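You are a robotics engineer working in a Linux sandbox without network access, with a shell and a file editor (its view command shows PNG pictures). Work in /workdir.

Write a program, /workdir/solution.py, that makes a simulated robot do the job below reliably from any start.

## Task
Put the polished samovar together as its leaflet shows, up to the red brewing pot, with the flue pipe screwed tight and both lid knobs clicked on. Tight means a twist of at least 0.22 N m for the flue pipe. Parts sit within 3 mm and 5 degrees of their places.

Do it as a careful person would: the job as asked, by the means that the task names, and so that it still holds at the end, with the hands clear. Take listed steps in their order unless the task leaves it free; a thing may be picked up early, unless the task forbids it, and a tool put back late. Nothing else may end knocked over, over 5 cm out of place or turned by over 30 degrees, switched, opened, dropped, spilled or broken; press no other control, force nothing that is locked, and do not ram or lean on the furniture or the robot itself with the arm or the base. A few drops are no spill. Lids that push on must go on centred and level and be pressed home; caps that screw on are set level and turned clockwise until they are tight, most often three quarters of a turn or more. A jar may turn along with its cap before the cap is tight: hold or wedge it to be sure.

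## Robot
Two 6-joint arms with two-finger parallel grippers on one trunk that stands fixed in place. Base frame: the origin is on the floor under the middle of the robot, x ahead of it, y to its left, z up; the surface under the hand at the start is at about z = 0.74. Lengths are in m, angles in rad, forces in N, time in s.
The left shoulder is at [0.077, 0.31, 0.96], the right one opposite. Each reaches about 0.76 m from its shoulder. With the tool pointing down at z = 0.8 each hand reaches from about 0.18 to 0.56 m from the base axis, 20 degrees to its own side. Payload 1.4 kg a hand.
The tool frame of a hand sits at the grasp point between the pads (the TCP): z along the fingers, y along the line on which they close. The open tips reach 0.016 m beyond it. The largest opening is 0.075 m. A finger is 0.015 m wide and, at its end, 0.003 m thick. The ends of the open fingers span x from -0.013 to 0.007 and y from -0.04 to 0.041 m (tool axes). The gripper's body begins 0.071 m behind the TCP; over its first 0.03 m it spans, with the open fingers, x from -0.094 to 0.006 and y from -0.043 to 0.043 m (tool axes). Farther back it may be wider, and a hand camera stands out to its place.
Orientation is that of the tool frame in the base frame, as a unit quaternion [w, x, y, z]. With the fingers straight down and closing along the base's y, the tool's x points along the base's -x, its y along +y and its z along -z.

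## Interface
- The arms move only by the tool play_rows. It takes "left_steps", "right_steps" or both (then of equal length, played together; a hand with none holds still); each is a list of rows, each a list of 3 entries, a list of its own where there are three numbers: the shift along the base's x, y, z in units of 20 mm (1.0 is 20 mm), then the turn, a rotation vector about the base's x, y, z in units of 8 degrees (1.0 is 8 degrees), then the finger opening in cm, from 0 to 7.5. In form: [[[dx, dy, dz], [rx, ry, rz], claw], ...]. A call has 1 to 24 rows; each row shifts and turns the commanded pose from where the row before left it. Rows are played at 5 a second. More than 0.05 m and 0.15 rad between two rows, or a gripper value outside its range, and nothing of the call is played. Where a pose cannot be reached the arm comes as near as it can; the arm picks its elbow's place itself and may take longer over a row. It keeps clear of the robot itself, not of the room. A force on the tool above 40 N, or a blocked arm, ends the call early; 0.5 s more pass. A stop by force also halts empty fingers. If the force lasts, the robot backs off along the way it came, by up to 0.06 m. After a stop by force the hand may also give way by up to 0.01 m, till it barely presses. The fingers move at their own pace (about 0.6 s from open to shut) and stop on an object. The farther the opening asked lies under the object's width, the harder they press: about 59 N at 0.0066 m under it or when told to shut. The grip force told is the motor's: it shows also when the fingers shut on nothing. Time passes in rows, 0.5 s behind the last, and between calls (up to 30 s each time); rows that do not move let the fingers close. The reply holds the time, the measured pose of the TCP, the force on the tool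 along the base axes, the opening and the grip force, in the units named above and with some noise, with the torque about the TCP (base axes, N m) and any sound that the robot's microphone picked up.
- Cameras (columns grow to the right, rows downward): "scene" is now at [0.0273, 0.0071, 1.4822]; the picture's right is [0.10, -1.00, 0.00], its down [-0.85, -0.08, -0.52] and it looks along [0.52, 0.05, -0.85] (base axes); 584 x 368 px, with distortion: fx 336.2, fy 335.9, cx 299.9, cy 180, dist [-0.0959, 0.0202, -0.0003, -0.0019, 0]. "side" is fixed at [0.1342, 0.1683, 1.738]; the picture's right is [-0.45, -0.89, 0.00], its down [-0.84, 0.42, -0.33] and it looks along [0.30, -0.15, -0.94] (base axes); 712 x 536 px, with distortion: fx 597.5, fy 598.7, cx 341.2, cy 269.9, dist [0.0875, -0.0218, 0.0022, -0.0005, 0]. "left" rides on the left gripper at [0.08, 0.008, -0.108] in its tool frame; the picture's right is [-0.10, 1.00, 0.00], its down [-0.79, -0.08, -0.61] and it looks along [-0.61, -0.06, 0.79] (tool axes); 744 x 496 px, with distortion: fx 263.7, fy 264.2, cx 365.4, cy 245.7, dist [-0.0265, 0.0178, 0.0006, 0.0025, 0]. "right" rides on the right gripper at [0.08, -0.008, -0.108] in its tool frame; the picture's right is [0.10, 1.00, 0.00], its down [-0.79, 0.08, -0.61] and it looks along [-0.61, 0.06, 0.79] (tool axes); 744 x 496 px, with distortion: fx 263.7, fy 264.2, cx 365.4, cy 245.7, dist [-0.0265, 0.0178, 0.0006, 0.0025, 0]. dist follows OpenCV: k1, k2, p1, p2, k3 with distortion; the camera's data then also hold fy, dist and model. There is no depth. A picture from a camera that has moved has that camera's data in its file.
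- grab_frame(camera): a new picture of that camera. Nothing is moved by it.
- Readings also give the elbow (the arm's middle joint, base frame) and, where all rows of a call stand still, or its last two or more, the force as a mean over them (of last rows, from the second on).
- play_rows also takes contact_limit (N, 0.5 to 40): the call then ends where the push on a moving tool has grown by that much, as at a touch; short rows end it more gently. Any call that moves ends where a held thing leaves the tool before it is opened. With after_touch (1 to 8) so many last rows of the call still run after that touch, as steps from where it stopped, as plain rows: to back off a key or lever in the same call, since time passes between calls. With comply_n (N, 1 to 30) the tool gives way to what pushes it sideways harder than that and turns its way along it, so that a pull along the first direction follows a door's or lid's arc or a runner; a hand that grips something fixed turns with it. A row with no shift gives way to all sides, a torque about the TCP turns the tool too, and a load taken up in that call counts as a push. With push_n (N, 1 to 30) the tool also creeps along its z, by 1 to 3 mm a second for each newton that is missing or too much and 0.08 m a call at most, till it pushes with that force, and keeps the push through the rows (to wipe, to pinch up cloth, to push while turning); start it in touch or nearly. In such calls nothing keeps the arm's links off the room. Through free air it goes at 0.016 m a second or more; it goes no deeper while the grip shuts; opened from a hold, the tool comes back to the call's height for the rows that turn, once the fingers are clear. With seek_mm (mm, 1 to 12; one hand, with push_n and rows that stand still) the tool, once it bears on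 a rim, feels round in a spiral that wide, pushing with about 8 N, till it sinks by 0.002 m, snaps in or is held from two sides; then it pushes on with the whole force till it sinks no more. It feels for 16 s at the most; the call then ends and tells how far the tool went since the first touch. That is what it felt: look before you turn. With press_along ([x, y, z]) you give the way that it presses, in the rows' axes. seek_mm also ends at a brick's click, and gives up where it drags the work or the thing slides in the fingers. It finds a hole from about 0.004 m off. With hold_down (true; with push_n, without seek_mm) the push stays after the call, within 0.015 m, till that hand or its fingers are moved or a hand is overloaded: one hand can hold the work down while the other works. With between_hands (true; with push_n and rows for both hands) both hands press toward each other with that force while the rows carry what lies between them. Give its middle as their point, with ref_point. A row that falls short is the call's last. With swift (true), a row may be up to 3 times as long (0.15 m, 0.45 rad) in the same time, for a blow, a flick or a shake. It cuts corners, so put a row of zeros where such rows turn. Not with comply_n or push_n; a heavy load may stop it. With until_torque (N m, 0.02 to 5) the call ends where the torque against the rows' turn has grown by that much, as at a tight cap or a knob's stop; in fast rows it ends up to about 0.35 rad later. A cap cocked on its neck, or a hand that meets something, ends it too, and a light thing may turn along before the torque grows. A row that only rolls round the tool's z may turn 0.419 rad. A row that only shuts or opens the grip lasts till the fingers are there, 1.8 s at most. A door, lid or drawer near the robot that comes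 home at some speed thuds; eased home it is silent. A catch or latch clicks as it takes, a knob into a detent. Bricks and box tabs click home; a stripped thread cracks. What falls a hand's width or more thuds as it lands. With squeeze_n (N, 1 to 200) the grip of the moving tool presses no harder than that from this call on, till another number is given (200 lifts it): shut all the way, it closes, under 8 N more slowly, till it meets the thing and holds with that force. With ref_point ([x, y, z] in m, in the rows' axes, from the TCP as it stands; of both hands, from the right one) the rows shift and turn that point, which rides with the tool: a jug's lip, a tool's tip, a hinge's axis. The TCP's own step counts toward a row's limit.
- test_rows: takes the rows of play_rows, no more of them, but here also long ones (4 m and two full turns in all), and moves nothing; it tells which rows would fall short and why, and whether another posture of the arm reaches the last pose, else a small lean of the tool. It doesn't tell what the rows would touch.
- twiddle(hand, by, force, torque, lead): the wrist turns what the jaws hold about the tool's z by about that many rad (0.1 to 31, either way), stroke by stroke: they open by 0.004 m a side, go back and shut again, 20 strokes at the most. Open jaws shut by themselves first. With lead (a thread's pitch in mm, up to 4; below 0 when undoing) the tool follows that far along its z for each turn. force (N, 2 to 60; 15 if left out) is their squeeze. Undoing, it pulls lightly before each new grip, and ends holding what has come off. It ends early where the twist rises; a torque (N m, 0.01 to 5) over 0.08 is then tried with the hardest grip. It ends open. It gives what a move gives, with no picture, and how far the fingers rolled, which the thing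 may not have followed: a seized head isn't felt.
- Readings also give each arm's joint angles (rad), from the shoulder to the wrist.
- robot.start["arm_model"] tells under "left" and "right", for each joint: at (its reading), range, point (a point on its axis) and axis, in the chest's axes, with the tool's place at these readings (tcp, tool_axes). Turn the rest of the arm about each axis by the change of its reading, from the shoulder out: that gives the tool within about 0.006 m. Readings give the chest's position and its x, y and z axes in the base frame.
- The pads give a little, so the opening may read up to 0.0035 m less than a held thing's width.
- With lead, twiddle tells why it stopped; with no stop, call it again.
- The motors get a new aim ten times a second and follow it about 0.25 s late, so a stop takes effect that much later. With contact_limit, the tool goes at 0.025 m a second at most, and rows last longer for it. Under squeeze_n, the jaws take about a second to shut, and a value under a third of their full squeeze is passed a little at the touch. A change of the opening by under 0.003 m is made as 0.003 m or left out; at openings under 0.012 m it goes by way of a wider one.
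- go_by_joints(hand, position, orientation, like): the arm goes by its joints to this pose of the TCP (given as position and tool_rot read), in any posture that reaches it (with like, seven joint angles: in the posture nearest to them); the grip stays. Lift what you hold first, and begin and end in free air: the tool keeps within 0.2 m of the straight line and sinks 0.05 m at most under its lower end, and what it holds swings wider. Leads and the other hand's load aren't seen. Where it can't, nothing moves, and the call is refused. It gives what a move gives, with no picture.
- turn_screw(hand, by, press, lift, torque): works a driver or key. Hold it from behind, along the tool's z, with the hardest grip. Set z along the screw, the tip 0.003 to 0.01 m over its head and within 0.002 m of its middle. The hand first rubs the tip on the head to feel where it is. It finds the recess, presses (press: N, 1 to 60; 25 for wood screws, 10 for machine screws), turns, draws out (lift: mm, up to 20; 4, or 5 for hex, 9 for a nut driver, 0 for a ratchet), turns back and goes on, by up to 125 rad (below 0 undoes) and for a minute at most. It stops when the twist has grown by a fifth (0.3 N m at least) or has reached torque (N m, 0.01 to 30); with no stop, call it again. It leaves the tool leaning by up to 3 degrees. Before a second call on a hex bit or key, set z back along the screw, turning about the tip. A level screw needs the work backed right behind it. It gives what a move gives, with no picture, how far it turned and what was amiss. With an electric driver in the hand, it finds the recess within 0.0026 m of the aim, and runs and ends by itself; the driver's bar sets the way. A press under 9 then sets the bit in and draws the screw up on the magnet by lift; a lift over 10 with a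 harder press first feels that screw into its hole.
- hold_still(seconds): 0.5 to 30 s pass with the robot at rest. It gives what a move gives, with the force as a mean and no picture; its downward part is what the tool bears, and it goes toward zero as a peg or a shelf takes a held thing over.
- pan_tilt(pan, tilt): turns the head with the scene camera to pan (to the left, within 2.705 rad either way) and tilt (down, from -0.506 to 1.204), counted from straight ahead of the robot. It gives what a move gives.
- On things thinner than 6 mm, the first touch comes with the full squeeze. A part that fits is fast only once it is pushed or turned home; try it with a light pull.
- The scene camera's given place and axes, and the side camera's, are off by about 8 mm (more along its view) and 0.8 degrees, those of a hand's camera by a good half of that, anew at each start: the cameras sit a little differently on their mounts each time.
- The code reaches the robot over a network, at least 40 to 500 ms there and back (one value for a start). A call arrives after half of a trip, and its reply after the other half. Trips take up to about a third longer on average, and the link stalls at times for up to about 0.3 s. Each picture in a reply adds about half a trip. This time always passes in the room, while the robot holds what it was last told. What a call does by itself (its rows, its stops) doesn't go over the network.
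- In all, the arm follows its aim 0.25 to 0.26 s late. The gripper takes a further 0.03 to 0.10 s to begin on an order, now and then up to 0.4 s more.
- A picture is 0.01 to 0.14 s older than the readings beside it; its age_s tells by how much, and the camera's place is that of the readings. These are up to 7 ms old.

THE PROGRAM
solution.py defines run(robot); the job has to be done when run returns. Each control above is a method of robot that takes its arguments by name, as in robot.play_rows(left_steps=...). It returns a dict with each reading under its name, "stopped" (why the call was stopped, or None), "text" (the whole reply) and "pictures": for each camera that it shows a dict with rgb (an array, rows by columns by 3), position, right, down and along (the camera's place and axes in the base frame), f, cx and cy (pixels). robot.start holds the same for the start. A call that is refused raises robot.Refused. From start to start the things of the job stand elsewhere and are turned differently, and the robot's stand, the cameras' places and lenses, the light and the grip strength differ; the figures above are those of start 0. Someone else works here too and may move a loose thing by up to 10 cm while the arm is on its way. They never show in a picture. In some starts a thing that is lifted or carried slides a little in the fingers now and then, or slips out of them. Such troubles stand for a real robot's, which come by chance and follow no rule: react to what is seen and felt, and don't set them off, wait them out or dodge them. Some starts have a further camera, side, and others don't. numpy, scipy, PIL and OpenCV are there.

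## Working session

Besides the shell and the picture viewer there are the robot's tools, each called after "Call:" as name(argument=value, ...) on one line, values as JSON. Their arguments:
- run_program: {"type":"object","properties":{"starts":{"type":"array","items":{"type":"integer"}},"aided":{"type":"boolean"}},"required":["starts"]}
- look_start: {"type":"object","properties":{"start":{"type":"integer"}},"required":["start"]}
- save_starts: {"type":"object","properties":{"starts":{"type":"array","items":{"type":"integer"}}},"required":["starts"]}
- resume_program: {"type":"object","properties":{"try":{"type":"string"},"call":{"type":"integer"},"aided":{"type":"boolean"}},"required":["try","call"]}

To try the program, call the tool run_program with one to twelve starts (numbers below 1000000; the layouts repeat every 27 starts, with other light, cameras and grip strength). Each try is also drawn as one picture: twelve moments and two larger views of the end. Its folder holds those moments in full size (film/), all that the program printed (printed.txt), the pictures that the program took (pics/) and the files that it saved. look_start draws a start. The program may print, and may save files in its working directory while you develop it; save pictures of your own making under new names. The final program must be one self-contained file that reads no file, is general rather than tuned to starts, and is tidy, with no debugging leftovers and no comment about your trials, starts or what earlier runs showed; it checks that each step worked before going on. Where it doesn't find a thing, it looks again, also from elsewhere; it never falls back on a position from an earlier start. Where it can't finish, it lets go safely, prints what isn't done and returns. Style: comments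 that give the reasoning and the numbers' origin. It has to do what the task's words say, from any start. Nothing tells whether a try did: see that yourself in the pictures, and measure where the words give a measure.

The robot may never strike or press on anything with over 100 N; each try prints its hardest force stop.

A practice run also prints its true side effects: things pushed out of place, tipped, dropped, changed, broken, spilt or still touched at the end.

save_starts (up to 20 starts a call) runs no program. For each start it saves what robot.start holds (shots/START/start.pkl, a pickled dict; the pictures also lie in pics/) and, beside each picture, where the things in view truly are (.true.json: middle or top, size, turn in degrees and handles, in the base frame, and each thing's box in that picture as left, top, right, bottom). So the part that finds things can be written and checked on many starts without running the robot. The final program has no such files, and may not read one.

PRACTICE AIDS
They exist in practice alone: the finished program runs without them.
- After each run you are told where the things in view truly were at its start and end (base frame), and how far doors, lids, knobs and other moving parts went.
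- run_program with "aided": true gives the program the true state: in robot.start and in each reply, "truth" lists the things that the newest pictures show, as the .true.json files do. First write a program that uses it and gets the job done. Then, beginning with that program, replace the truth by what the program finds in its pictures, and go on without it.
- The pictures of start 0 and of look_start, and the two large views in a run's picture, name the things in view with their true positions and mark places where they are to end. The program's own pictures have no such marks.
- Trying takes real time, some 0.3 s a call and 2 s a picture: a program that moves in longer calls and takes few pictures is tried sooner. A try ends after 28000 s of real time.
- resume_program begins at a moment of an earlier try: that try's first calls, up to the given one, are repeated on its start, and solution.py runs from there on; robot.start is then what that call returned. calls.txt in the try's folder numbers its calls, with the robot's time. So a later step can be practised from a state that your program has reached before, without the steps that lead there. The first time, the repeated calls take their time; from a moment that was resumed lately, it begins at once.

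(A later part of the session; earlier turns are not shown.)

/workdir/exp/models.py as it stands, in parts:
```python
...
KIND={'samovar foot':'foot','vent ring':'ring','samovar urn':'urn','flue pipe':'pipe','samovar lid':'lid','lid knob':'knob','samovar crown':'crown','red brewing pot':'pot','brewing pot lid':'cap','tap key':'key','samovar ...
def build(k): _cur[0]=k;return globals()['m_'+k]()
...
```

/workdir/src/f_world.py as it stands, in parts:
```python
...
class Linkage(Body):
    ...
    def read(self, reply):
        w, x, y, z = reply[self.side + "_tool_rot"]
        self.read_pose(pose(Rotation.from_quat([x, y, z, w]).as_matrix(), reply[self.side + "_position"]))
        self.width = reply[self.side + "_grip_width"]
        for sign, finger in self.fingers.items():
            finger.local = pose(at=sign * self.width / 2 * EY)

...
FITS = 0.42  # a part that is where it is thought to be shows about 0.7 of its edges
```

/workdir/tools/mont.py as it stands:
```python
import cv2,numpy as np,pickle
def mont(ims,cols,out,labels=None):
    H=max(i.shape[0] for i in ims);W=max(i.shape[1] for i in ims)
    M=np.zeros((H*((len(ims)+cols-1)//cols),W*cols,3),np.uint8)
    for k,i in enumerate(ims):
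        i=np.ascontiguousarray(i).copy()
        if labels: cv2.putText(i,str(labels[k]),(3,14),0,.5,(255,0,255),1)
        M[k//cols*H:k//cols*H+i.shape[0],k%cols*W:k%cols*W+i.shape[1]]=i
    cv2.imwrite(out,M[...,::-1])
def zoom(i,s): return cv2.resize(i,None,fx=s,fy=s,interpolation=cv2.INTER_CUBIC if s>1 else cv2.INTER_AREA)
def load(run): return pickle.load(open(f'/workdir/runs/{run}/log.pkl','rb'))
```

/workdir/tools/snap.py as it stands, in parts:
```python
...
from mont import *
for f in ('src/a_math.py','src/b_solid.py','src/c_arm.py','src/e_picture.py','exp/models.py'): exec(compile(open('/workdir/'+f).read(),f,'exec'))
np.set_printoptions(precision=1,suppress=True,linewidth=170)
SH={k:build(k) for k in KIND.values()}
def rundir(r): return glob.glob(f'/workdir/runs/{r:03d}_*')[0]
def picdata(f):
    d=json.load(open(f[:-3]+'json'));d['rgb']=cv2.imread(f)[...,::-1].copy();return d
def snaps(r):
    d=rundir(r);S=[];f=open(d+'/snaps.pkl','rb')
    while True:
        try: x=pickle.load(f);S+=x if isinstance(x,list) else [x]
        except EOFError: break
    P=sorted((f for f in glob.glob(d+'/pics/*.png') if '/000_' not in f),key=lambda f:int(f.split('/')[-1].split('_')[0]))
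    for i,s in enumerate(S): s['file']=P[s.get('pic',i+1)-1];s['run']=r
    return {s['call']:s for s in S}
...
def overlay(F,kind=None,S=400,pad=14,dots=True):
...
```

```bash
cd /workdir && df -h . | tail -1; du -sh runs; sed -n 40,80p tools/snap.py; sed -n '/STATE 12cap/,$p' runs/015_start1/log.txt | cut -c1-210 | head -40
```

```text
/dev/vda        252G  2.9G   79G   4% /
1013M	runs
        for p,g in zip(o.pixels,o.signed): cv2.circle(im,tuple(np.round((M[:,:2]@p+M[:,2])*16).astype(int)),12,(0,255,255) if g else (255,0,255),-1,cv2.LINE_AA,4)
    return im
if __name__=='__main__':
    # snap.py RUN "[(call,kind),...]" [size] [pad] [dots]
    S=snaps(int(sys.argv[1]));sel=eval(sys.argv[2]);a=[int(x) for x in sys.argv[3:]];size=a[0] if a else 400
    mont([overlay(S[c],k,size,*a[1:]) for c,k in sel],1600//size,'/workdir/tmp/a.png',sel)
[563 754s] === STATE 12cap cpu 40
[563 754s] MOVE cap right cost 0.8 tilt 34 w 15 from [ 447.5 -341.9] to [340.3  27.8 993. ]
[563 754s]   way r 3 [-0.1  0.3  2.2 -0.   0.  -0. ]
[565 759s] look r holder:0.69 cap:0.41  | cap [ 447.5 -341.9  740.2] tilt 0.0 true [ 445. -341.] [740. 769.] 0
[565 759s] PRINT trying again: the brewing pot lid is not where it was
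[566 762s]   glide r err [-4.9  0.3 -3.5] z 854.3 [0.2, 0.1, -2.9] 
[566 762s]   way r 1 [-1.3 -0.1  1.8  1.2  0.   0. ]
[568 765s] FIND cap [ 447.5 -341.9  754.7] [{'name': 'brewing pot lid', 'centre': [0.445, -0.341, 0.754], 'size': [0.046, 0.046, 0.029], 'yaw': 113.0, 'tilt': 0, 'foot_top_z': [0.74, 0.769]}]
[568 765s] MOVE cap right cost 0.8 tilt 34 w 15 from [ 445. -341.] to [340.3  27.8 993. ]
[568 765s]   way r 1 [-0.1  0.3  2.2 -0.   0.1 -0. ]
[570 769s] look r holder:0.71 cap:0.43  | cap [ 441.1 -326.1  740.1] tilt 0.0 true [ 439. -327.] [740. 769.] 0
[571 771s]   glide r err [ 11.  -10.   13.7] z 804.6 [-2.2, -2.2, 5.3] L
[572 772s]   glide r err [11.1 -9.8 12.8] z 803.7 [-3.0, -1.0, 11.0] L
[573 773s]   glide r err [11.  -9.5 12.4] z 803.3 [-5.2, -2.1, 14.7] L
[574 773s] look r holder:0.68 cap:0.43  | cap [ 441.  -324.   740.1] tilt 0.0 true [ 439. -325.] [740. 769.] 0
[575 775s]   glide r err [ 11.8 -12.5  13. ] z 803.9 [-5.1, -2.5, 16.8] L
[576 776s]   glide r err [ 11.8 -12.   12.8] z 803.8 [-5.1, -3.3, 17.2] L
[577 777s]   glide r err [ 11.7 -12.   12.7] z 803.6 [-5.3, -2.4, 15.2] L
[578 777s] look r holder:0.70 cap:0.42  | cap [ 441.1 -323.8  740.1] tilt 0.0 true [ 439. -324.] [740. 769.] 0
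[579 779s]   glide r err [ 12.6 -12.1  13.3] z 804.3 [-7.1, -2.5, 14.0] L
[580 780s]   glide r err [ 12.5 -12.1  13. ] z 804.0 [-3.3, -2.6, 15.0] L
[581 781s]   glide r err [ 12.4 -12.1  12.9] z 803.9 [-3.5, -3.1, 16.3] L
[582 781s] look r holder:0.68 cap:0.43  | cap [ 441.1 -323.6  740.2] tilt 0.1 true [ 439. -324.] [740. 769.] 0
[583 783s]   glide r err [ 31.1 -10.1  29.3] z 801.8 [-7.1, -1.5, 18.2] L
[584 785s] STOPPED stopped in row 5 (right hand): the held thing left the tool; the commanded pose is now the measured one
[585 786s] PRINT trying again: stopped in row 5 (right hand): the held thing left the tool; the commanded pose is now the measured one
[586 788s]   glide r err [-6.1  3.6 -0.1] z 813.1 [-0.5, 0.4, -2.0] 
[586 788s] MOVE cap right cost 0.8 tilt 34 w 15 from [ 441.1 -323.6] to [340.3  27.7 993. ]
[586 788s]   way r 1 [-0.   0.3  2.3 -0.   0.1  0. ]
[588 789s] look r holder:0.69 cap:0.48  | cap [ 440.3 -315.8  740.2] tilt 0.0 true [ 438. -316.] [740. 769.] 0
[589 791s]   glide r err [-23.3   6.7 -19.9] z 771.1 [0.0, -0.6, 2.3] L
[590 793s]   glide r err [0.8 0.4 2.4] z 793.5 [2.1, 1.7, -3.0] L
[591 795s]   glide r err [-14.    2.4 -13.4] z 777.7 [0.2, -0.1, 1.3] L
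[592 795s] look r holder:0.71 cap:0.39  | cap [ 440.3 -315.8  740.2] tilt 0.0 true [ 438. -316.] [740. 769.] 0
[592 795s] PRINT trying again: the brewing pot lid is not where it was
[593 797s]   glide r err [-6.5  1.8 -1.3] z 816.2 [0.3, -0.5, -2.5] 
[593 797s]   way r 1 [-1.3 -0.1  1.8  1.2  0.   0. ]
[595 801s] FIND cap [ 440.3 -315.8  754.7] [{'name': 'brewing pot lid', 'centre': [0.438, -0.316, 0.754], 'size': [0.046, 0.046, 0.029], 'yaw': 138.0, 'tilt': 0, 'foot_top_z': [0.74, 0.769]}]
[595 801s] MOVE cap right cost 0.8 tilt 34 w 15 from [ 438. -316.] to [340.3  27.7 993. ]
[595 801s]   way r 1 [-0.   0.3  2.3 -0.  -0.  -0.1]
```

```bash
cd /workdir && python - <<'E'
s=open('tools/snap.py').read()
s=s.replace("for f in ('src/a_math.py','src/b_solid.py','src/c_arm.py','src/e_picture.py','exp/models.py'): exec(compile(open('/workdir/'+f).read(),f,'exec'))","for f in sorted(glob.glob('/workdir/src/*.py')): exec(compile(open(f).read(),f,'exec'))")
s=s.replace("SH={k:build(k) for k in KIND.values()}","SH={k:globals()[k.upper()].shape for k in 'foot ring urn pipe lid knob crown pot cap key handle holder'.split()}")
s=s.replace("def rundir(r): return glob.glob(f'/workdir/runs/{r:03d}_*')[0]","def rundir(r):\n    r=str(r).split('.');return glob.glob(f'/workdir/runs/{int(r[0]):03d}_start'+(r[1] if r[1:] else '*'))[0]")
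s=s[:s.index("if __name__")]+'''if __name__=='__main__':
    # snap.py "RUN.START:call:kind ..." [size] [pad] [dots]
    sel=[x.split(':') for x in sys.argv[1].split()];a=[int(x) for x in sys.argv[2:]];size=a[0] if a else 400
    mont([overlay(snaps(r)[int(c)],k,size,*a[1:]) for r,c,k in sel],min(len(sel),1600//size),'/workdir/tmp/a.png',sys.argv[1].split())
'''
open('tools/snap.py','w').write(s)
E
sed -n '/STATE 11pot/,/STATE 12/p' runs/015_start1/log.txt | cut -c1-230 | grep -v " L$"; for s in 5 11 13; do sed -n '/STATE 11pot/,/STATE 12/p' runs/015_start$s/log.txt | grep -E "MOVE|opening"; done
```

```text
[534 717s] === STATE 11pot cpu 37
[534 717s] MOVE pot right cost 2.0 tilt 30 w 72 from [ 285.  -330.7] to [339.7  29.4 940.4]
[534 717s]   way r 2 [-0.6  0.4  2.4  0.7 -0.4  1. ]
[536 721s] look r pot:0.48 holder:0.67 cap:0.66  | pot [ 280.6 -331.5  740. ] tilt 0.1 true [ 280. -332.] [740. 798.] 0
[538 723s] look r pot:0.52 holder:0.69 cap:0.67  | pot [ 280.9 -331.6  740. ] tilt 0.1 true [ 280. -332.] [740. 798.] 0
[541 728s]   opening 62.0 width 68.4 47.1
[542 730s]   glide r err [ 0.7 -0.6  1.2] z 781.2 [0.8, 0.3, -3.0] 
[543 730s] look r pot:0.51 holder:0.70 cap:0.67  | pot [ 281.2 -330.6  780.8] tilt 1.5 true [ 280. -332.] [780. 839.] 0
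[543 730s]   way r 2 [ 0.6  0.6  1.1  1.4 -0.5  1.5]
[545 736s] look r pot:0.51 urn:0.68 lid:0.80 key:0.71  | crown [339.8  29.5 918.5] tilt 0.4 true [339.  29.] [919. 948.] 0 | pot [336.4  28.9 962.1] tilt 0.7 true [337.  27.] [ 958. 1022.] 2
[550 740s] look r pot:0.51 urn:0.67 lid:0.80 key:0.53  | crown [339.8  29.5 918.5] tilt 0.4 true [339.  29.] [919. 948.] 0 | pot [340.7  29.9 954.4] tilt 0.4 true [341.  28.] [ 950. 1015.] 3
[554 744s] look r pot:0.52 urn:0.67 lid:0.80 key:0.56  | crown [339.8  29.5 918.5] tilt 0.4 true [339.  29.] [919. 948.] 0 | pot [339.4  28.9 953. ] tilt 0.1 true [340.  27.] [ 948. 1014.] 3
[555 746s]   glide r err [ 0.3  0.3 -0.4] z 945.6 [3.6, 2.1, 0.4] 
[556 747s]   glide r err [-0.   1.9  3.8] z 942.7 [1.7, 1.3, 3.8] 
[557 748s]   glide r err [-0.4  2.2  4.3] z 943.3 [3.4, 2.2, 1.3] 
[558 750s]   bear 3 z 942.5 [-0.4, -0.2, 1.6]
[559 750s] look r pot:0.51 urn:0.65 lid:0.74 key:0.54  | crown [339.8  29.5 918.5] tilt 0.4 true [339.  28.] [919. 948.] 0 | pot [339.   31.1 942.7] tilt 0.8 true [339.  29.] [ 939. 1003.] 2
[561 752s]   opening 75.0 width 75.2 0.1
[562 754s]   glide r err [-0.1  0.6 -0.5] z 1015.1 [-3.7, -3.0, -1.5] 
[563 754s] look r pot:0.56 urn:0.64 lid:0.69 handle:0.71  | crown [339.8  29.5 918.4] tilt 0.4 true [339.  28.] [919. 948.] 0 | pot [339.6  30.5 942. ] tilt 3.1 true [340.  28.] [941. 999.] 0
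[563 754s] SITS pot True [-0.8  0.7  1.6  1.7  2.6  0.4]
[563 754s] === STATE 12cap cpu 40
[556 860s] MOVE pot right cost 1.5 tilt 15 w 72 from [ 318.3 -273.9] to [331.9   8.1 941. ]
[564 879s]   opening 62.0 width 70.8 52.2
[590 912s]   opening 75.0 width 74.9 0.0
[591 784s] MOVE pot right cost 1.4 tilt 30 w 72 from [ 365.7 -171. ] to [343.7  29.1 941.1]
[601 800s]   opening 62.0 width 71.1 58.3
[625 830s]   opening 75.0 width 75.0 0.1
[655 866s] MOVE pot right cost 0.8 tilt 34 w 72 from [ 589.6 -382.5] to [349.7  28.2 940.7]
[669 883s]   opening 62.0 width 69.2 50.9
[687 905s]   opening 75.0 width 75.0 0.1
```

```bash
cd /workdir && python tools/snap.py "15.1:559: 15.1:563: 15.1:565: 15.13:689: 15.13:691: 15.12:603:" 530
```

```text
(no output)
```

View /workdir/tmp/a.png

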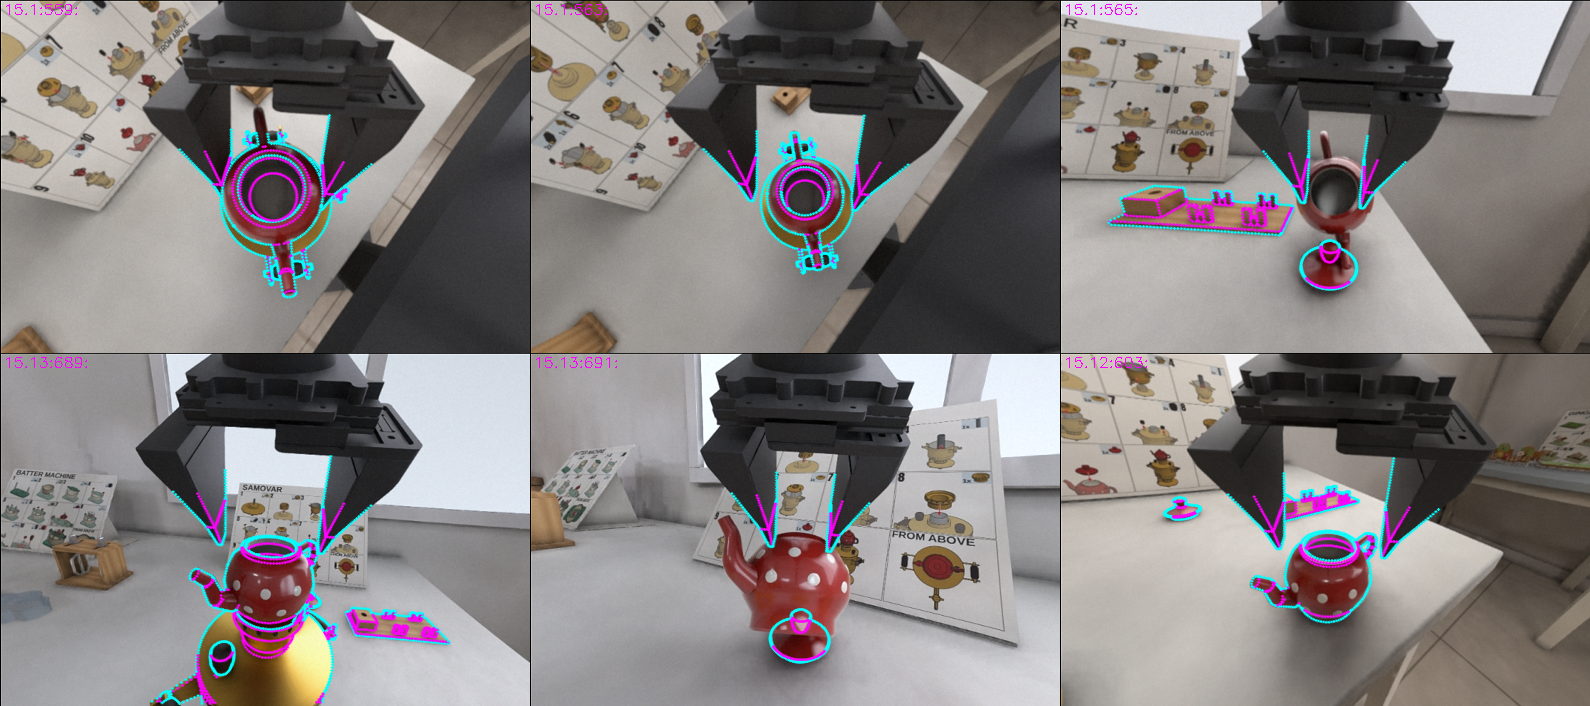

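```bash
cd /workdir && for s in 2 7 8; do echo "== $s"; sed -n '/STATE 3pipe/,$p' runs/015_start$s/log.txt | grep -E "look|MOVE|PRINT" | cut -c1-170 | head -11 | tail -5; done; python tools/snap.py "15.2:167:pipe 15.2:173:pipe 15.7:188:pipe 15.8:160:pipe 15.9:318:handle 15.12:603:pot 15.8:90:ring 15.7:119:ring" 400 25
```

```text
== 2
[159 228s] look l pipe:0.63 foot:0.55 holder:0.57 key:0.51  | pipe [364.1 388.4 761. ] tilt 90.0 true [390. 326.] [744. 779.] 90
[165 235s] look l pipe:0.63 urn:0.61 foot:0.60 holder:0.57  | pipe [365.  386.7 755.8] tilt 89.7 true [390. 324.] [738. 777.] 90
[165 235s] MOVE pipe left cost 1.7 tilt 55 w 34 from [388.9 323. ] to [390.3 297.3 740. ]
[167 241s] look l pipe:0.28  | pipe [365.  386.7 755.8] tilt 89.7 true [390. 324.] [738. 777.] 90
[167 241s] PRINT trying again: the flue pipe is not where it was
== 7
[191 324s] MOVE pipe left cost 2.8 tilt 118 w 34 from [558. 230.] to [463.6 322.2 757. ]
[193 332s] look l pipe:0.03 holder:0.73 lid:0.62 handle:0.48  | pipe [498.  261.9 757. ] tilt 90.0 true [558. 230.] [734. 780.] 90
[193 332s] PRINT trying again: the flue pipe is not where it was
[196 340s] MOVE pipe left cost 2.8 tilt 118 w 34 from [558. 230.] to [463.6 322.2 757. ]
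[198 347s] look l pipe:0.04 holder:0.74 lid:0.63 handle:0.49  | pipe [498.  261.9 757. ] tilt 90.0 true [558. 230.] [734. 780.] 90
== 8
[167 257s] PRINT trying again: the flue pipe is not where it was
[171 267s] MOVE pipe left cost 1.6 tilt 55 w 34 from [321. 307.] to [392.2 295.1 740. ]
[174 275s] look l pipe:0.29 knob:0.79  | pipe [294.4 369.6 757. ] tilt 90.0 true [321. 307.] [740. 774.] 90
[174 275s] PRINT trying again: the flue pipe is not where it was
[178 284s] MOVE pipe left cost 1.6 tilt 55 w 34 from [321. 307.] to [392.2 295.1 740. ]
```

View /workdir/tmp/a.png

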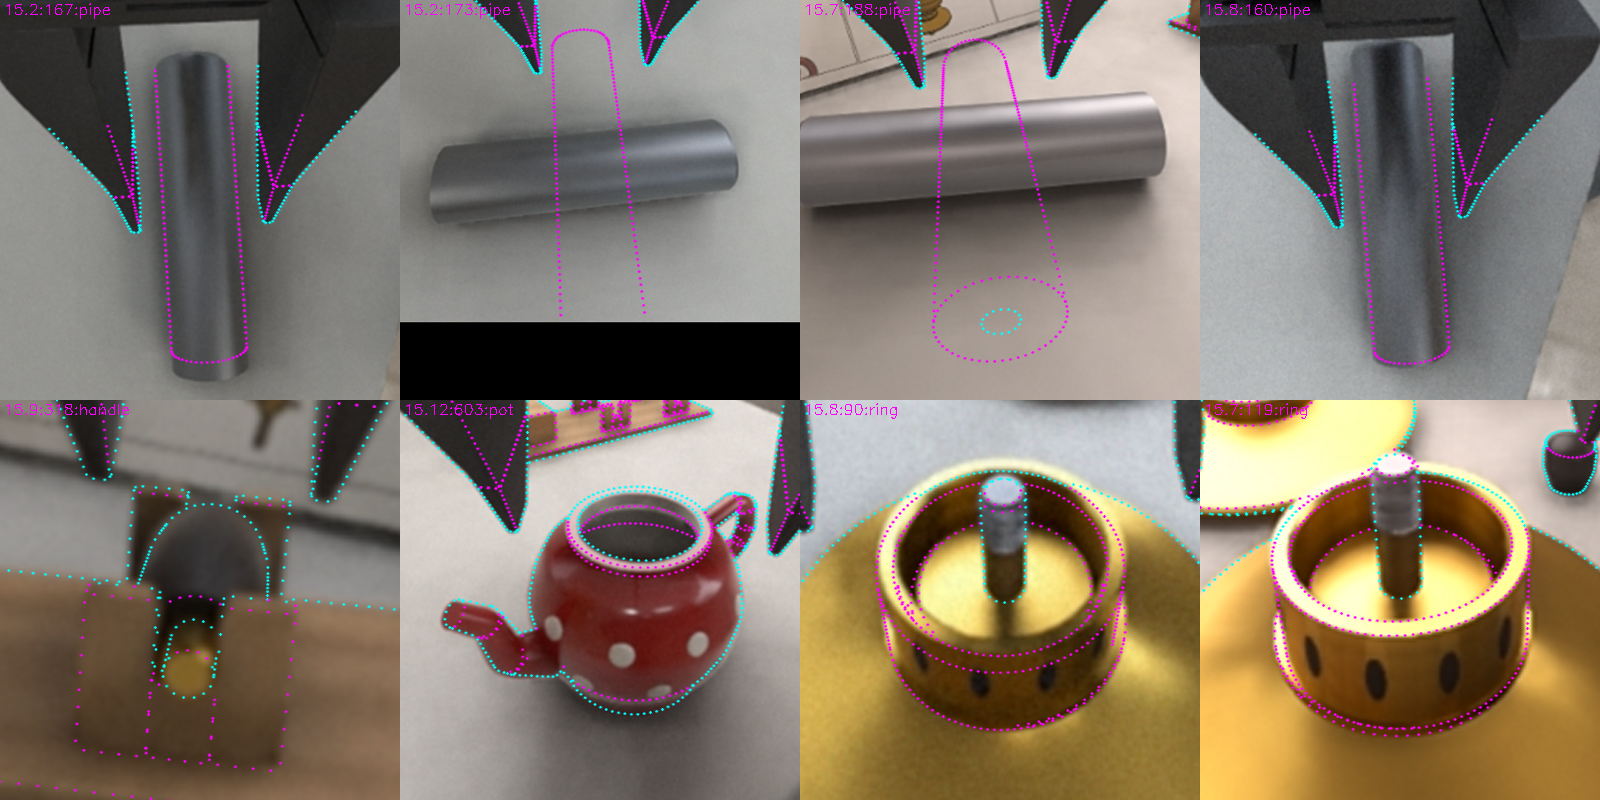

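```bash
cd /workdir
sed -n '/STATE 3pipe/,$p' runs/015_start4/log.txt | grep -E "look|MOVE|PRINT|bear|opening|SITS" | cut -c1-235 | sed -n '14,45p'
```

```text
[159 217s] look l pipe:0.71 urn:0.58 foot:0.60 holder:0.66  | pipe [382.  220.  738.8] tilt 0.2 true [382. 221.] [740. 876.] 0
[165 224s]   opening 24.0 width 33.3 55.7
[167 226s] look l pipe:0.73 urn:0.61 foot:0.66 holder:0.70  | pipe [383.8 220.2 778.8] tilt 0.4 true [384. 220.] [779. 915.] 1
[170 234s] look l urn:0.74 pipe:0.69 foot:0.81 holder:0.70 lid:0.75  | foot [330.   20.4 740.5] tilt 0.2 true [330.  20.] [740. 812.] 0 | pipe [325.6  20.8 831.3] tilt 0.5 true [327.  21.] [831. 968.] 1
[175 238s] look l urn:0.71 pipe:0.68 foot:0.81 holder:0.71 lid:0.68  | foot [330.   20.4 740.5] tilt 0.2 true [330.  20.] [740. 812.] 0 | pipe [332.3  19.9 818.4] tilt 0.5 true [332.  20.] [818. 955.] 1
[180 242s] look l urn:0.71 pipe:0.68 foot:0.81 holder:0.71 lid:0.71  | foot [330.   20.4 740.4] tilt 0.2 true [330.  20.] [740. 812.] 0 | pipe [329.4  21.7 815.8] tilt 0.1 true [330.  22.] [816. 952.] 0
[183 244s] look l urn:0.71 pipe:0.68 foot:0.81 holder:0.71 lid:0.71  | foot [330.   20.4 740.4] tilt 0.2 true [330.  20.] [740. 812.] 0 | pipe [330.2  21.4 817.1] tilt 0.1 true [331.  21.] [817. 953.] 0
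[188 248s] look l urn:0.70 pipe:0.68 foot:0.80 holder:0.71 lid:0.69  | foot [330.1  20.4 740.4] tilt 0.2 true [330.  20.] [740. 812.] 0 | pipe [330.8  22.  816.4] tilt 0.3 true [331.  22.] [817. 953.] 0
[191 252s]   bear 3 z 802.3 [1.2, -1.8, 3.2]
[196 258s]   opening 56.0 width 56.3 0.2
[199 267s] look l urn:0.75 pipe:0.58 foot:0.79 lid:0.73 holder:0.73  | foot [330.1  20.3 740.4] tilt 0.2 true [330.  20.] [740. 812.] 0 | pipe [329.2  18.  802.7] tilt 1.1 true [330.  20.] [802. 938.] 0
[204 272s]   opening 0.0 width 32.9 57.3
[220 292s]   opening 56.0 width 55.6 0.1
[223 300s] look l urn:0.72 pipe:0.59 foot:0.80 lid:0.74 holder:0.71  | foot [330.1  20.3 740.4] tilt 0.2 true [330.  20.] [740. 812.] 0 | pipe [330.8  21.  801.2] tilt 0.1 true [330.  20.] [801. 937.] 0
[226 304s]   opening 0.0 width 33.5 57.0
[242 323s]   opening 56.0 width 56.3 0.1
[245 332s] look l urn:0.72 pipe:0.62 foot:0.80 lid:0.75 holder:0.72  | foot [330.1  20.3 740.4] tilt 0.2 true [330.  20.] [740. 812.] 0 | pipe [330.6  20.5 800.6] tilt 0.1 true [330.  20.] [801. 937.] 0
[247 335s]   opening 0.0 width 32.6 57.1
[263 354s]   opening 56.0 width 56.5 0.0
[266 363s] look l urn:0.73 pipe:0.63 foot:0.81 lid:0.69 holder:0.70  | foot [330.2  20.3 740.4] tilt 0.2 true [330.  20.] [740. 812.] 0 | pipe [330.6  20.6 799.6] tilt 0.1 true [330.  20.] [800. 936.] 0
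[268 366s]   opening 0.0 width 32.9 57.1
[284 385s]   opening 56.0 width 56.5 0.2
[287 394s] look l urn:0.73 pipe:0.64 foot:0.80 lid:0.67 holder:0.71  | foot [330.2  20.3 740.4] tilt 0.2 true [330.  20.] [740. 812.] 0 | pipe [330.7  20.5 798.4] tilt 0.1 true [330.  20.] [799. 935.] 0
[289 397s]   opening 0.0 width 33.3 56.8
[305 416s]   bear 2 z 797.2 [1.7, -3.6, 4.7]
[308 419s]   opening 56.0 width 55.6 0.0
[310 421s] look l urn:0.09 pipe:0.72 foot:0.80 lid:0.74 pot:0.58 crown:0.44  | foot [316.2  16.4 740.4] tilt 0.2 true [316.  17.] [740. 812.] 0 | pipe [301.1  12.7 797.3] tilt 0.5 true [316.  17.] [798. 934.] 0
[310 421s] SITS pipe False [ 8.8 12.7 -1.1  0.4 -0.3  0.4]
[310 421s] PRINT trying again: the flue pipe does not sit right
[311 423s] MOVE pipe left cost 1.2 tilt 0 w 34 from [301.6  12.8] to [316.   16.6 798.4]
[313 425s] look l urn:0.51 pipe:0.71 foot:0.80 holder:0.70  | pipe [315.6  16.6 797.6] tilt 0.3 true [316.  17.] [798. 934.] 0
[316 427s] look l urn:0.49 pipe:0.74 foot:0.81 holder:0.69  | pipe [315.9  16.8 797.8] tilt 0.2 true [316.  17.] [798. 934.] 0
```

```bash
cd /workdir && sed -n '/STATE 4handle/,$p' runs/015_start9/log.txt | grep -vE " L$|way|FIND" | cut -c1-235 | sed -n '19,48p'
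```

```text
[346 485s] look r lid:0.80 holder:0.64 handle:0.38 handle:0.55  | handle [ 650.7 -122.   757. ] tilt 90.0 true [ 650. -122.] [747. 767.] 14
[346 485s] PRINT trying again: the handle is not where it was
[347 488s]   glide r err [-2.4 -0.4 -6.3] z 820.1 [1.1, 0.5, -1.6] 
[350 494s] MOVE handle right cost 4.5 tilt 47 w 17 from [ 650. -122.] to [415.2 -12.4 876.8]
[353 500s] look r lid:0.81 holder:0.64 handle:0.52 handle:0.53  | handle [ 650.5 -122.   757. ] tilt 90.0 true [ 650. -122.] [747. 767.] 14
[356 503s] look r lid:0.81 holder:0.65 handle:0.42 handle:0.55  | handle [ 650.5 -121.9  757.1] tilt 90.0 true [ 650. -122.] [747. 767.] 14
[360 506s]   opening 7.0 width 15.4 54.0
[361 509s]   glide r err [-2.8 -1.  -6.6] z 790.6 [3.8, 2.0, -2.3] 
[362 509s] look r lid:0.78 holder:0.63 handle:0.53 handle:0.53  | handle [ 647.  -122.6  788.7] tilt 88.7 true [ 647. -123.] [778. 799.] 14
[364 512s] look r urn:0.48 pipe:0.73 handle:0.54 foot:0.81 lid:0.75  | urn [354.3  40.7 786.8] tilt 0.1 true [335.  18.] [787. 899.] 0 | handle [416.3 -14.5 907.1] tilt 89.4 true [417. -15.] [895. 919.] 29
[369 516s] look r urn:0.47 pipe:0.56 foot:0.78 handle:0.56 lid:0.76  | urn [354.3  40.7 786.8] tilt 0.1 true [335.  18.] [787. 899.] 0 | handle [411.5 -15.4 891.6] tilt 87.3 true [414. -13.] [880. 904.] 30
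[371 517s] look r urn:0.46 pipe:0.56 foot:0.79 handle:0.53 lid:0.75  | urn [354.3  40.7 786.7] tilt 0.1 true [335.  18.] [787. 899.] 0 | handle [413.1 -14.1 892.1] tilt 89.6 true [416. -11.] [879. 906.] 30
[376 521s] look r urn:0.47 pipe:0.49 foot:0.80 handle:0.53 lid:0.75  | urn [354.3  40.6 786.7] tilt 0.1 true [335.  18.] [787. 899.] 0 | handle [413.9 -14.5 891.2] tilt 89.9 true [418. -11.] [878. 905.] 30
[381 524s] look r urn:0.45 pipe:0.50 foot:0.79 handle:0.55 lid:0.75  | urn [354.3  40.6 786.7] tilt 0.1 true [335.  18.] [787. 899.] 0 | handle [414.  -13.7 890.9] tilt 89.7 true [418. -10.] [878. 905.] 30
[382 527s]   glide r err [2.9 2.3 6.9] z 890.8 [-1.0, -1.1, 4.1] 
[383 528s]   bear 3 z 890.8 [2.2, 1.0, 2.8]
[384 528s] look r urn:0.48 pipe:0.51 foot:0.80 handle:0.53 lid:0.77  | urn [354.3  40.6 786.7] tilt 0.1 true [335.  18.] [787. 899.] 0 | handle [417.5 -10.9 890.7] tilt 91.5 true [421.  -7.] [877. 905.] 29
[387 530s] look r urn:0.45 pipe:0.49 foot:0.80 handle:0.51 lid:0.76  | urn [354.3  40.6 786.7] tilt 0.1 true [335.  18.] [787. 899.] 0 | handle [413.4 -12.7 891.7] tilt 89.8 true [417.  -9.] [879. 905.] 29
[391 533s] look r urn:0.46 pipe:0.53 foot:0.79 handle:0.52 lid:0.76  | urn [354.3  40.6 786.7] tilt 0.1 true [335.  18.] [787. 899.] 0 | handle [413.5 -12.4 890.9] tilt 90.1 true [417.  -8.] [878. 904.] 30
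[393 534s] look r urn:0.45 pipe:0.52 foot:0.79 handle:0.53 lid:0.76  | urn [354.3  40.6 786.7] tilt 0.1 true [335.  18.] [787. 899.] 0 | handle [413.3 -12.5 890.6] tilt 90.0 true [417.  -8.] [878. 904.] 30
[398 538s] look r urn:0.45 pipe:0.50 foot:0.80 handle:0.52 lid:0.75  | urn [354.3  40.6 786.7] tilt 0.1 true [335.  18.] [787. 899.] 0 | handle [412.9 -13.  890.5] tilt 89.8 true [417.  -9.] [877. 904.] 29
[399 540s]   glide r err [-0.3  0.1  7.1] z 890.6 [-2.3, -1.7, 6.4] 
[400 541s]   bear 3 z 890.3 [-2.9, -2.0, 2.7]
[401 541s] look r urn:0.45 pipe:0.53 foot:0.80 handle:0.54 lid:0.75  | urn [354.3  40.6 786.7] tilt 0.1 true [335.  18.] [787. 899.] 0 | handle [413.4 -12.3 890.2] tilt 90.2 true [418.  -9.] [877. 904.] 30
[406 545s] look r urn:0.47 pipe:0.50 foot:0.80 handle:0.54 lid:0.77  | urn [354.3  40.6 786.7] tilt 0.1 true [335.  18.] [787. 899.] 0 | handle [414.3 -14.3 891.3] tilt 90.0 true [418. -10.] [878. 905.] 30
[409 547s] look r urn:0.45 pipe:0.59 foot:0.80 handle:0.51 lid:0.76  | urn [354.3  40.5 786.7] tilt 0.1 true [335.  18.] [787. 899.] 0 | handle [414.5 -14.3 892.7] tilt 89.8 true [419. -10.] [880. 906.] 30
[411 548s] look r urn:0.46 pipe:0.60 foot:0.80 handle:0.52 lid:0.77  | urn [354.3  40.5 786.7] tilt 0.1 true [335.  18.] [787. 899.] 0 | handle [415.4 -13.9 893.1] tilt 90.0 true [420. -10.] [880. 907.] 29
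[412 550s]   glide r err [-0.4  0.8  3. ] z 889.0 [-0.7, -0.9, 5.4] 
[413 551s]   glide r err [-0.8  1.3  7. ] z 889.0 [-0.1, -1.0, 5.1] 
[414 552s]   bear 3 z 888.9 [0.1, -0.6, 3.7]
```

```bash
cd /workdir && for s in 4 9 6 5; do echo == $s; sed -n '/STATE 3pipe/,/SITS pipe/p' runs/015_start$s/log.txt | tail -12 | cut -c1-200; done
```

```text
== 4
[298 408s]   glide l err [ 0.4  2.1 -0.1] z 797.3 [3.0, -1.5, 7.7] 0.08
[299 409s]   glide l err [ 0.6  1.1 -0.2] z 797.1 [1.8, 0.0, 3.9] 0.29
[300 410s]   glide l err [ 0.5 -0.4 -0.9] z 796.2 [4.8, -2.4, 10.9] 0.36
[301 411s]   glide l err [-1.2 -1.7 -0.4] z 795.8 [1.2, 0.4, 7.4] 0.11
[302 412s]   glide l err [-7.4 -3.9  0.9] z 796.7 [1.4, -4.5, 7.4] 0.31
[303 414s]   glide l err [-12.4  -4.8  -1. ] z 795.6 [0.2, -7.5, 11.2] 0.36
[304 415s]   glide l err [-17.4  -4.    0.2] z 795.7 [-0.9, -5.6, 11.6] 0.49
[305 416s]   bear 2 z 797.2 [1.7, -3.6, 4.7]
[308 419s]   opening 56.0 width 55.6 0.0
[309 421s]   glide l err [-0.  -1.   0.9] z 965.1 [-1.9, 1.9, -2.9] 
[310 421s] look l urn:0.09 pipe:0.72 foot:0.80 lid:0.74 pot:0.58 crown:0.44  | foot [316.2  16.4 740.4] tilt 0.2 true [316.  17.] [740. 812.] 0 | pipe [301.1  12.7 797.3] tilt 0.5 true [316.  17.] [79
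[310 421s] SITS pipe False [ 8.8 12.7 -1.1  0.4 -0.3  0.4]
== 9
[297 404s]   glide l err [ 1.  4. -0.] z 796.8 [3.8, -2.1, 6.5] 0.04
[298 406s]   glide l err [ 1.7  3.8 -0. ] z 796.7 [2.3, -0.5, 6.1] 0.09
[299 407s]   glide l err [2.6 3.6 0.1] z 796.8 [5.6, -3.4, 6.8] 0.08
[300 408s]   glide l err [ 3.3  3.3 -0.1] z 796.8 [4.9, -3.5, 6.1] 0.11
[301 409s]   glide l err [3.8 1.9 0. ] z 796.8 [3.0, -1.8, 4.4] 0.3
[302 410s]   glide l err [ 0.6  0.5 -1. ] z 795.8 [4.7, -4.7, 11.2] 0.33
[303 411s]   glide l err [ 0.9  0.2 -0.1] z 795.7 [2.2, -3.1, 11.7] 0.52
[304 413s]   bear 2 z 796.8 [1.4, -1.8, 1.9]
[307 416s]   opening 56.0 width 55.4 0.1
[308 418s]   glide l err [-0.1 -1.1 -1.4] z 962.9 [-0.1, 0.5, -1.0] 
[309 418s] look l urn:0.71 pipe:0.70 foot:0.81 lid:0.78 pot:0.48  | foot [356.5  40.6 739.8] tilt 0.1 true [356.  40.] [740. 812.] 0 | pipe [355.7  40.5 796.9] tilt 0.1 true [356.  40.] [798. 934.] 0
[309 418s] SITS pipe True [ 0.7 -0.2 -0.9  0.   0.1  1.3]
== 6
[327 558s] look l urn:0.09 pipe:0.52 foot:0.69 holder:0.71 crown:0.64 lid:0.65  | foot [366.  105.5 739.8] tilt 0.2 true [366. 105.] [740. 812.] 0 | pipe [362.5 110.7 796.7] tilt 0.4 true [366. 105.] 
[328 560s]   glide l err [ 2.1 -0.9  0.9] z 925.0 [3.7, -3.2, -0.2] L
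[329 562s]   glide l err [-1.9  1.6  0.8] z 924.9 [0.7, -0.1, -0.3] L
[330 563s]   glide l err [-0.4  0.5  0.4] z 924.5 [-2.6, 1.8, -0.6] L
[331 565s]   opening 0.0 width 33.3 59.3
[332 567s]   glide l err [-0.3  2.7 -0.8] z 795.9 [-3.7, 1.5, 3.1] 0.22
[333 568s]   glide l err [-0.7  3.7 -0.3] z 795.5 [-6.2, 2.0, 9.6] 0.47
[334 570s]   bear 2 z 796.4 [2.7, -0.1, 4.0]
[337 574s]   opening 56.0 width 56.3 0.0
[338 576s]   glide l err [ 0.1 -0.2 -1.9] z 961.6 [-1.0, 1.1, -1.7] 
[339 576s] look l urn:0.72 pipe:0.74 foot:0.79 holder:0.65 pot:0.67  | foot [366.5 105.8 739.8] tilt 0.2 true [367. 107.] [740. 812.] 0 | pipe [368.2 109.4 796.4] tilt 1.0 true [367. 107.] [798. 934.]
[339 576s] SITS pipe False [ 4.  -0.  -1.3 -0.2 -1.   0.6]
== 5
[284 446s]   glide l err [-1.6  6.  -0.1] z 797.4 [1.7, -2.3, 5.9] 0.09
[285 447s]   glide l err [-0.3  5.4  0.3] z 797.7 [5.4, -6.2, 7.3] 0.09
[286 448s]   glide l err [ 0.9  6.1 -0.4] z 797.3 [0.9, 0.5, 5.3] 0.03
[287 450s]   glide l err [ 1.5  5.4 -0.1] z 797.1 [0.8, -0.3, 6.1] 0.1
[288 451s]   glide l err [ 2.6  4.4 -0.2] z 797.0 [2.1, -2.3, 5.3] 0.32
[289 452s]   glide l err [ 2.4  4.2 -0.4] z 796.6 [4.3, -3.8, 12.1] 0.39
[290 454s]   glide l err [ 2.1  3.6 -0.6] z 796.0 [-0.1, -0.4, 10.4] 0.63
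[291 456s]   bear 2 z 797.2 [0.4, -0.4, 2.3]
[294 459s]   opening 56.0 width 55.4 0.0
[295 461s]   glide l err [ 0.9 -0.9 -1.8] z 962.9 [-2.0, 2.1, -1.8] 
[296 461s] look l urn:0.74 pipe:0.78 foot:0.83 lid:0.79 pot:0.64  | foot [331.9   8.8 739.9] tilt 0.1 true [332.   9.] [740. 812.] 0 | pipe [331.6   8.8 797.6] tilt 0.2 true [332.   9.] [798. 934.] 0
[296 461s] SITS pipe True [ 0.2 -0.3 -0.3 -0.1  0.2  2.6]
```

```bash
cd /workdir
sed -n '/STATE 6key/,/STATE 7/p' runs/015_start13/log.txt | grep -vE " L$|way|FIND" | cut -c1-215 | head -34; sed -n '/STATE 4handle/,$p' runs/015_start9/log.txt | grep -E "look" | cut -c1-100 | head -5
```

```text
[385 523s] === STATE 6key cpu 26
[385 523s] MOVE key right cost 3.9 tilt 41 w 31 from [ 656.3 -108.7] to [291.7 -33.6 814.2]
[387 528s] look r key:0.60 cap:0.69  | key [ 656.3 -108.7  739.9] tilt 0.0 true [ 656. -108.] [740. 795.] 0
[390 530s] look r holder:0.77 key:0.60 cap:0.67  | key [ 656.4 -108.6  739.9] tilt 0.0 true [ 656. -108.] [740. 795.] 0
[392 532s] look r holder:0.79 key:0.59 cap:0.67  | key [ 656.4 -108.6  739.9] tilt 0.0 true [ 656. -108.] [740. 795.] 0
[399 540s]   opening 21.4 width 29.3 51.3
[400 542s]   glide r err [-3.  -0.5 -7.2] z 772.8 [0.6, 0.0, -1.9] 
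[401 542s] look r holder:0.71 key:0.51 cap:0.67  | key [ 653.3 -109.9  772.1] tilt 0.2 true [ 654. -109.] [772. 827.] 1
[403 547s] look r urn:0.59 key:0.53 pipe:0.70 foot:0.72 handle:0.41 ring:0.61  | urn [350.1  29.3 786.9] tilt 0.1 true [330.   8.] [787. 899.] 0 | key [292.3 -33.8 855.9] tilt 2.4 true [292. -34.] [855. 911.] 2
[407 551s] look r urn:0.63 key:0.49 lid:0.83 foot:0.69 handle:0.52  | urn [350.1  29.3 786.9] tilt 0.1 true [330.   8.] [787. 899.] 0 | key [291.4 -34.6 837.1] tilt 2.3 true [290. -36.] [837. 892.] 0
[412 555s] look r urn:0.64 key:0.46 lid:0.78 foot:0.69 handle:0.59  | urn [350.1  29.3 786.9] tilt 0.1 true [330.   8.] [787. 899.] 0 | key [290.3 -34.7 836.7] tilt 0.2 true [289. -37.] [836. 892.] 2
[417 559s] look r urn:0.62 key:0.44 lid:0.79 foot:0.69 handle:0.64  | urn [350.1  29.3 786.9] tilt 0.1 true [330.   8.] [787. 899.] 0 | key [290.5 -35.7 836.3] tilt 0.5 true [290. -38.] [836. 892.] 2
[422 563s] look r urn:0.64 key:0.44 lid:0.78 foot:0.71 handle:0.65  | urn [350.1  29.3 786.9] tilt 0.2 true [330.   8.] [787. 899.] 0 | key [289.8 -36.2 836.3] tilt 0.6 true [289. -38.] [836. 892.] 2
[423 566s]   glide r err [0.8 1.6 1.7] z 831.0 [0.6, -0.1, 1.9] 
[424 567s]   glide r err [0.7 1.2 1.3] z 825.3 [-0.3, 0.6, 0.3] 
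[425 568s] STOPPED stopped in row 2 (right hand): the held thing left the tool; the commanded pose is now the measured one
[426 569s] PRINT trying again: stopped in row 2 (right hand): the held thing left the tool; the commanded pose is now the measured one
[430 573s]   opening 48.0 width 47.5 0.1
[431 575s]   glide r err [-0.1  0.7 -0.2] z 899.8 [0.5, 0.8, -1.8] 
[433 580s] MOVE key left cost 3.1 tilt 0 w 5 from [292. -34.] to [370.8 188.  740. ]
[436 590s] look l urn:0.69 pipe:0.79 handle:0.77 key:0.74  | key [291.2 -34.3 814. ] tilt 0.0 true [292. -34.] [814. 869.] 0
[440 593s] look l urn:0.65 pipe:0.70 handle:0.81 key:0.63  | key [291.5 -32.7 814. ] tilt 0.0 true [292. -34.] [814. 869.] 0
[448 602s]   opening 0.0 width 4.6 53.2
[449 604s]   glide l err [ 0.1 -0.5 -0.1] z 853.9 [0.3, -0.6, -2.6] 
[450 604s] look l urn:0.76 pipe:0.75 key:0.74 handle:0.79  | key [291.  -34.5 853.2] tilt 0.4 true [291. -34.] [854. 909.] 0
[453 611s] look l urn:0.62 key:0.72 foot:0.73 ring:0.53  | key [370.  185.6 760.9] tilt 0.6 true [369. 186.] [762. 817.] 1
[456 614s] look l urn:0.74 key:0.72 foot:0.76 ring:0.53  | key [369.9 187.9 745.5] tilt 0.2 true [369. 187.] [746. 801.] 0
[457 616s]   glide l err [-1.  -0.2  0.4] z 738.9 [1.6, -0.4, 2.9] 
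[458 617s]   bear 3 z 739.0 [2.3, -0.6, 2.3]
[461 620s]   opening 34.0 width 33.5 0.0
[462 622s]   glide l err [-1.9  0.5  2. ] z 826.4 [0.2, -0.9, -2.0] 
[463 622s] look l urn:0.53 key:0.74 foot:0.73 ring:0.52  | key [370.1 188.2 739.1] tilt 0.4 true [369. 188.] [740. 795.] 0
[463 622s] MOVE key left cost 2.7 tilt 15 w 31 from [370.2 188.1] to [291.6 -33.6 814.3]
[465 626s] look l urn:0.46 foot:0.67 key:0.67  | key [369.8 188.4 739.8] tilt 0.1 true [369. 188.] [740. 795.] 0
[314 433s] look r holder:0.65 handle:0.52 handle:0.53  | handle [ 650.3 -122.1  757. ] tilt 90.0 tru
[318 436s] look r lid:0.81 holder:0.66 handle:0.38 handle:0.56  | handle [ 650.3 -122.1  757. ] tilt
[325 450s] look r lid:0.81 holder:0.65 handle:0.51 handle:0.54  | handle [ 650.7 -122.   757. ] tilt
[327 452s] look r lid:0.80 holder:0.65 handle:0.39 handle:0.54  | handle [ 650.7 -122.   757. ] tilt
[334 467s] look r lid:0.82 holder:0.66 handle:0.48 handle:0.53  | handle [ 650.5 -121.9  757. ] tilt
```

```bash
cd /workdir && python tools/snap.py "15.9:309:urn 15.9:364:urn 15.9:381:handle" 530 40
```

```text
(no output)
```

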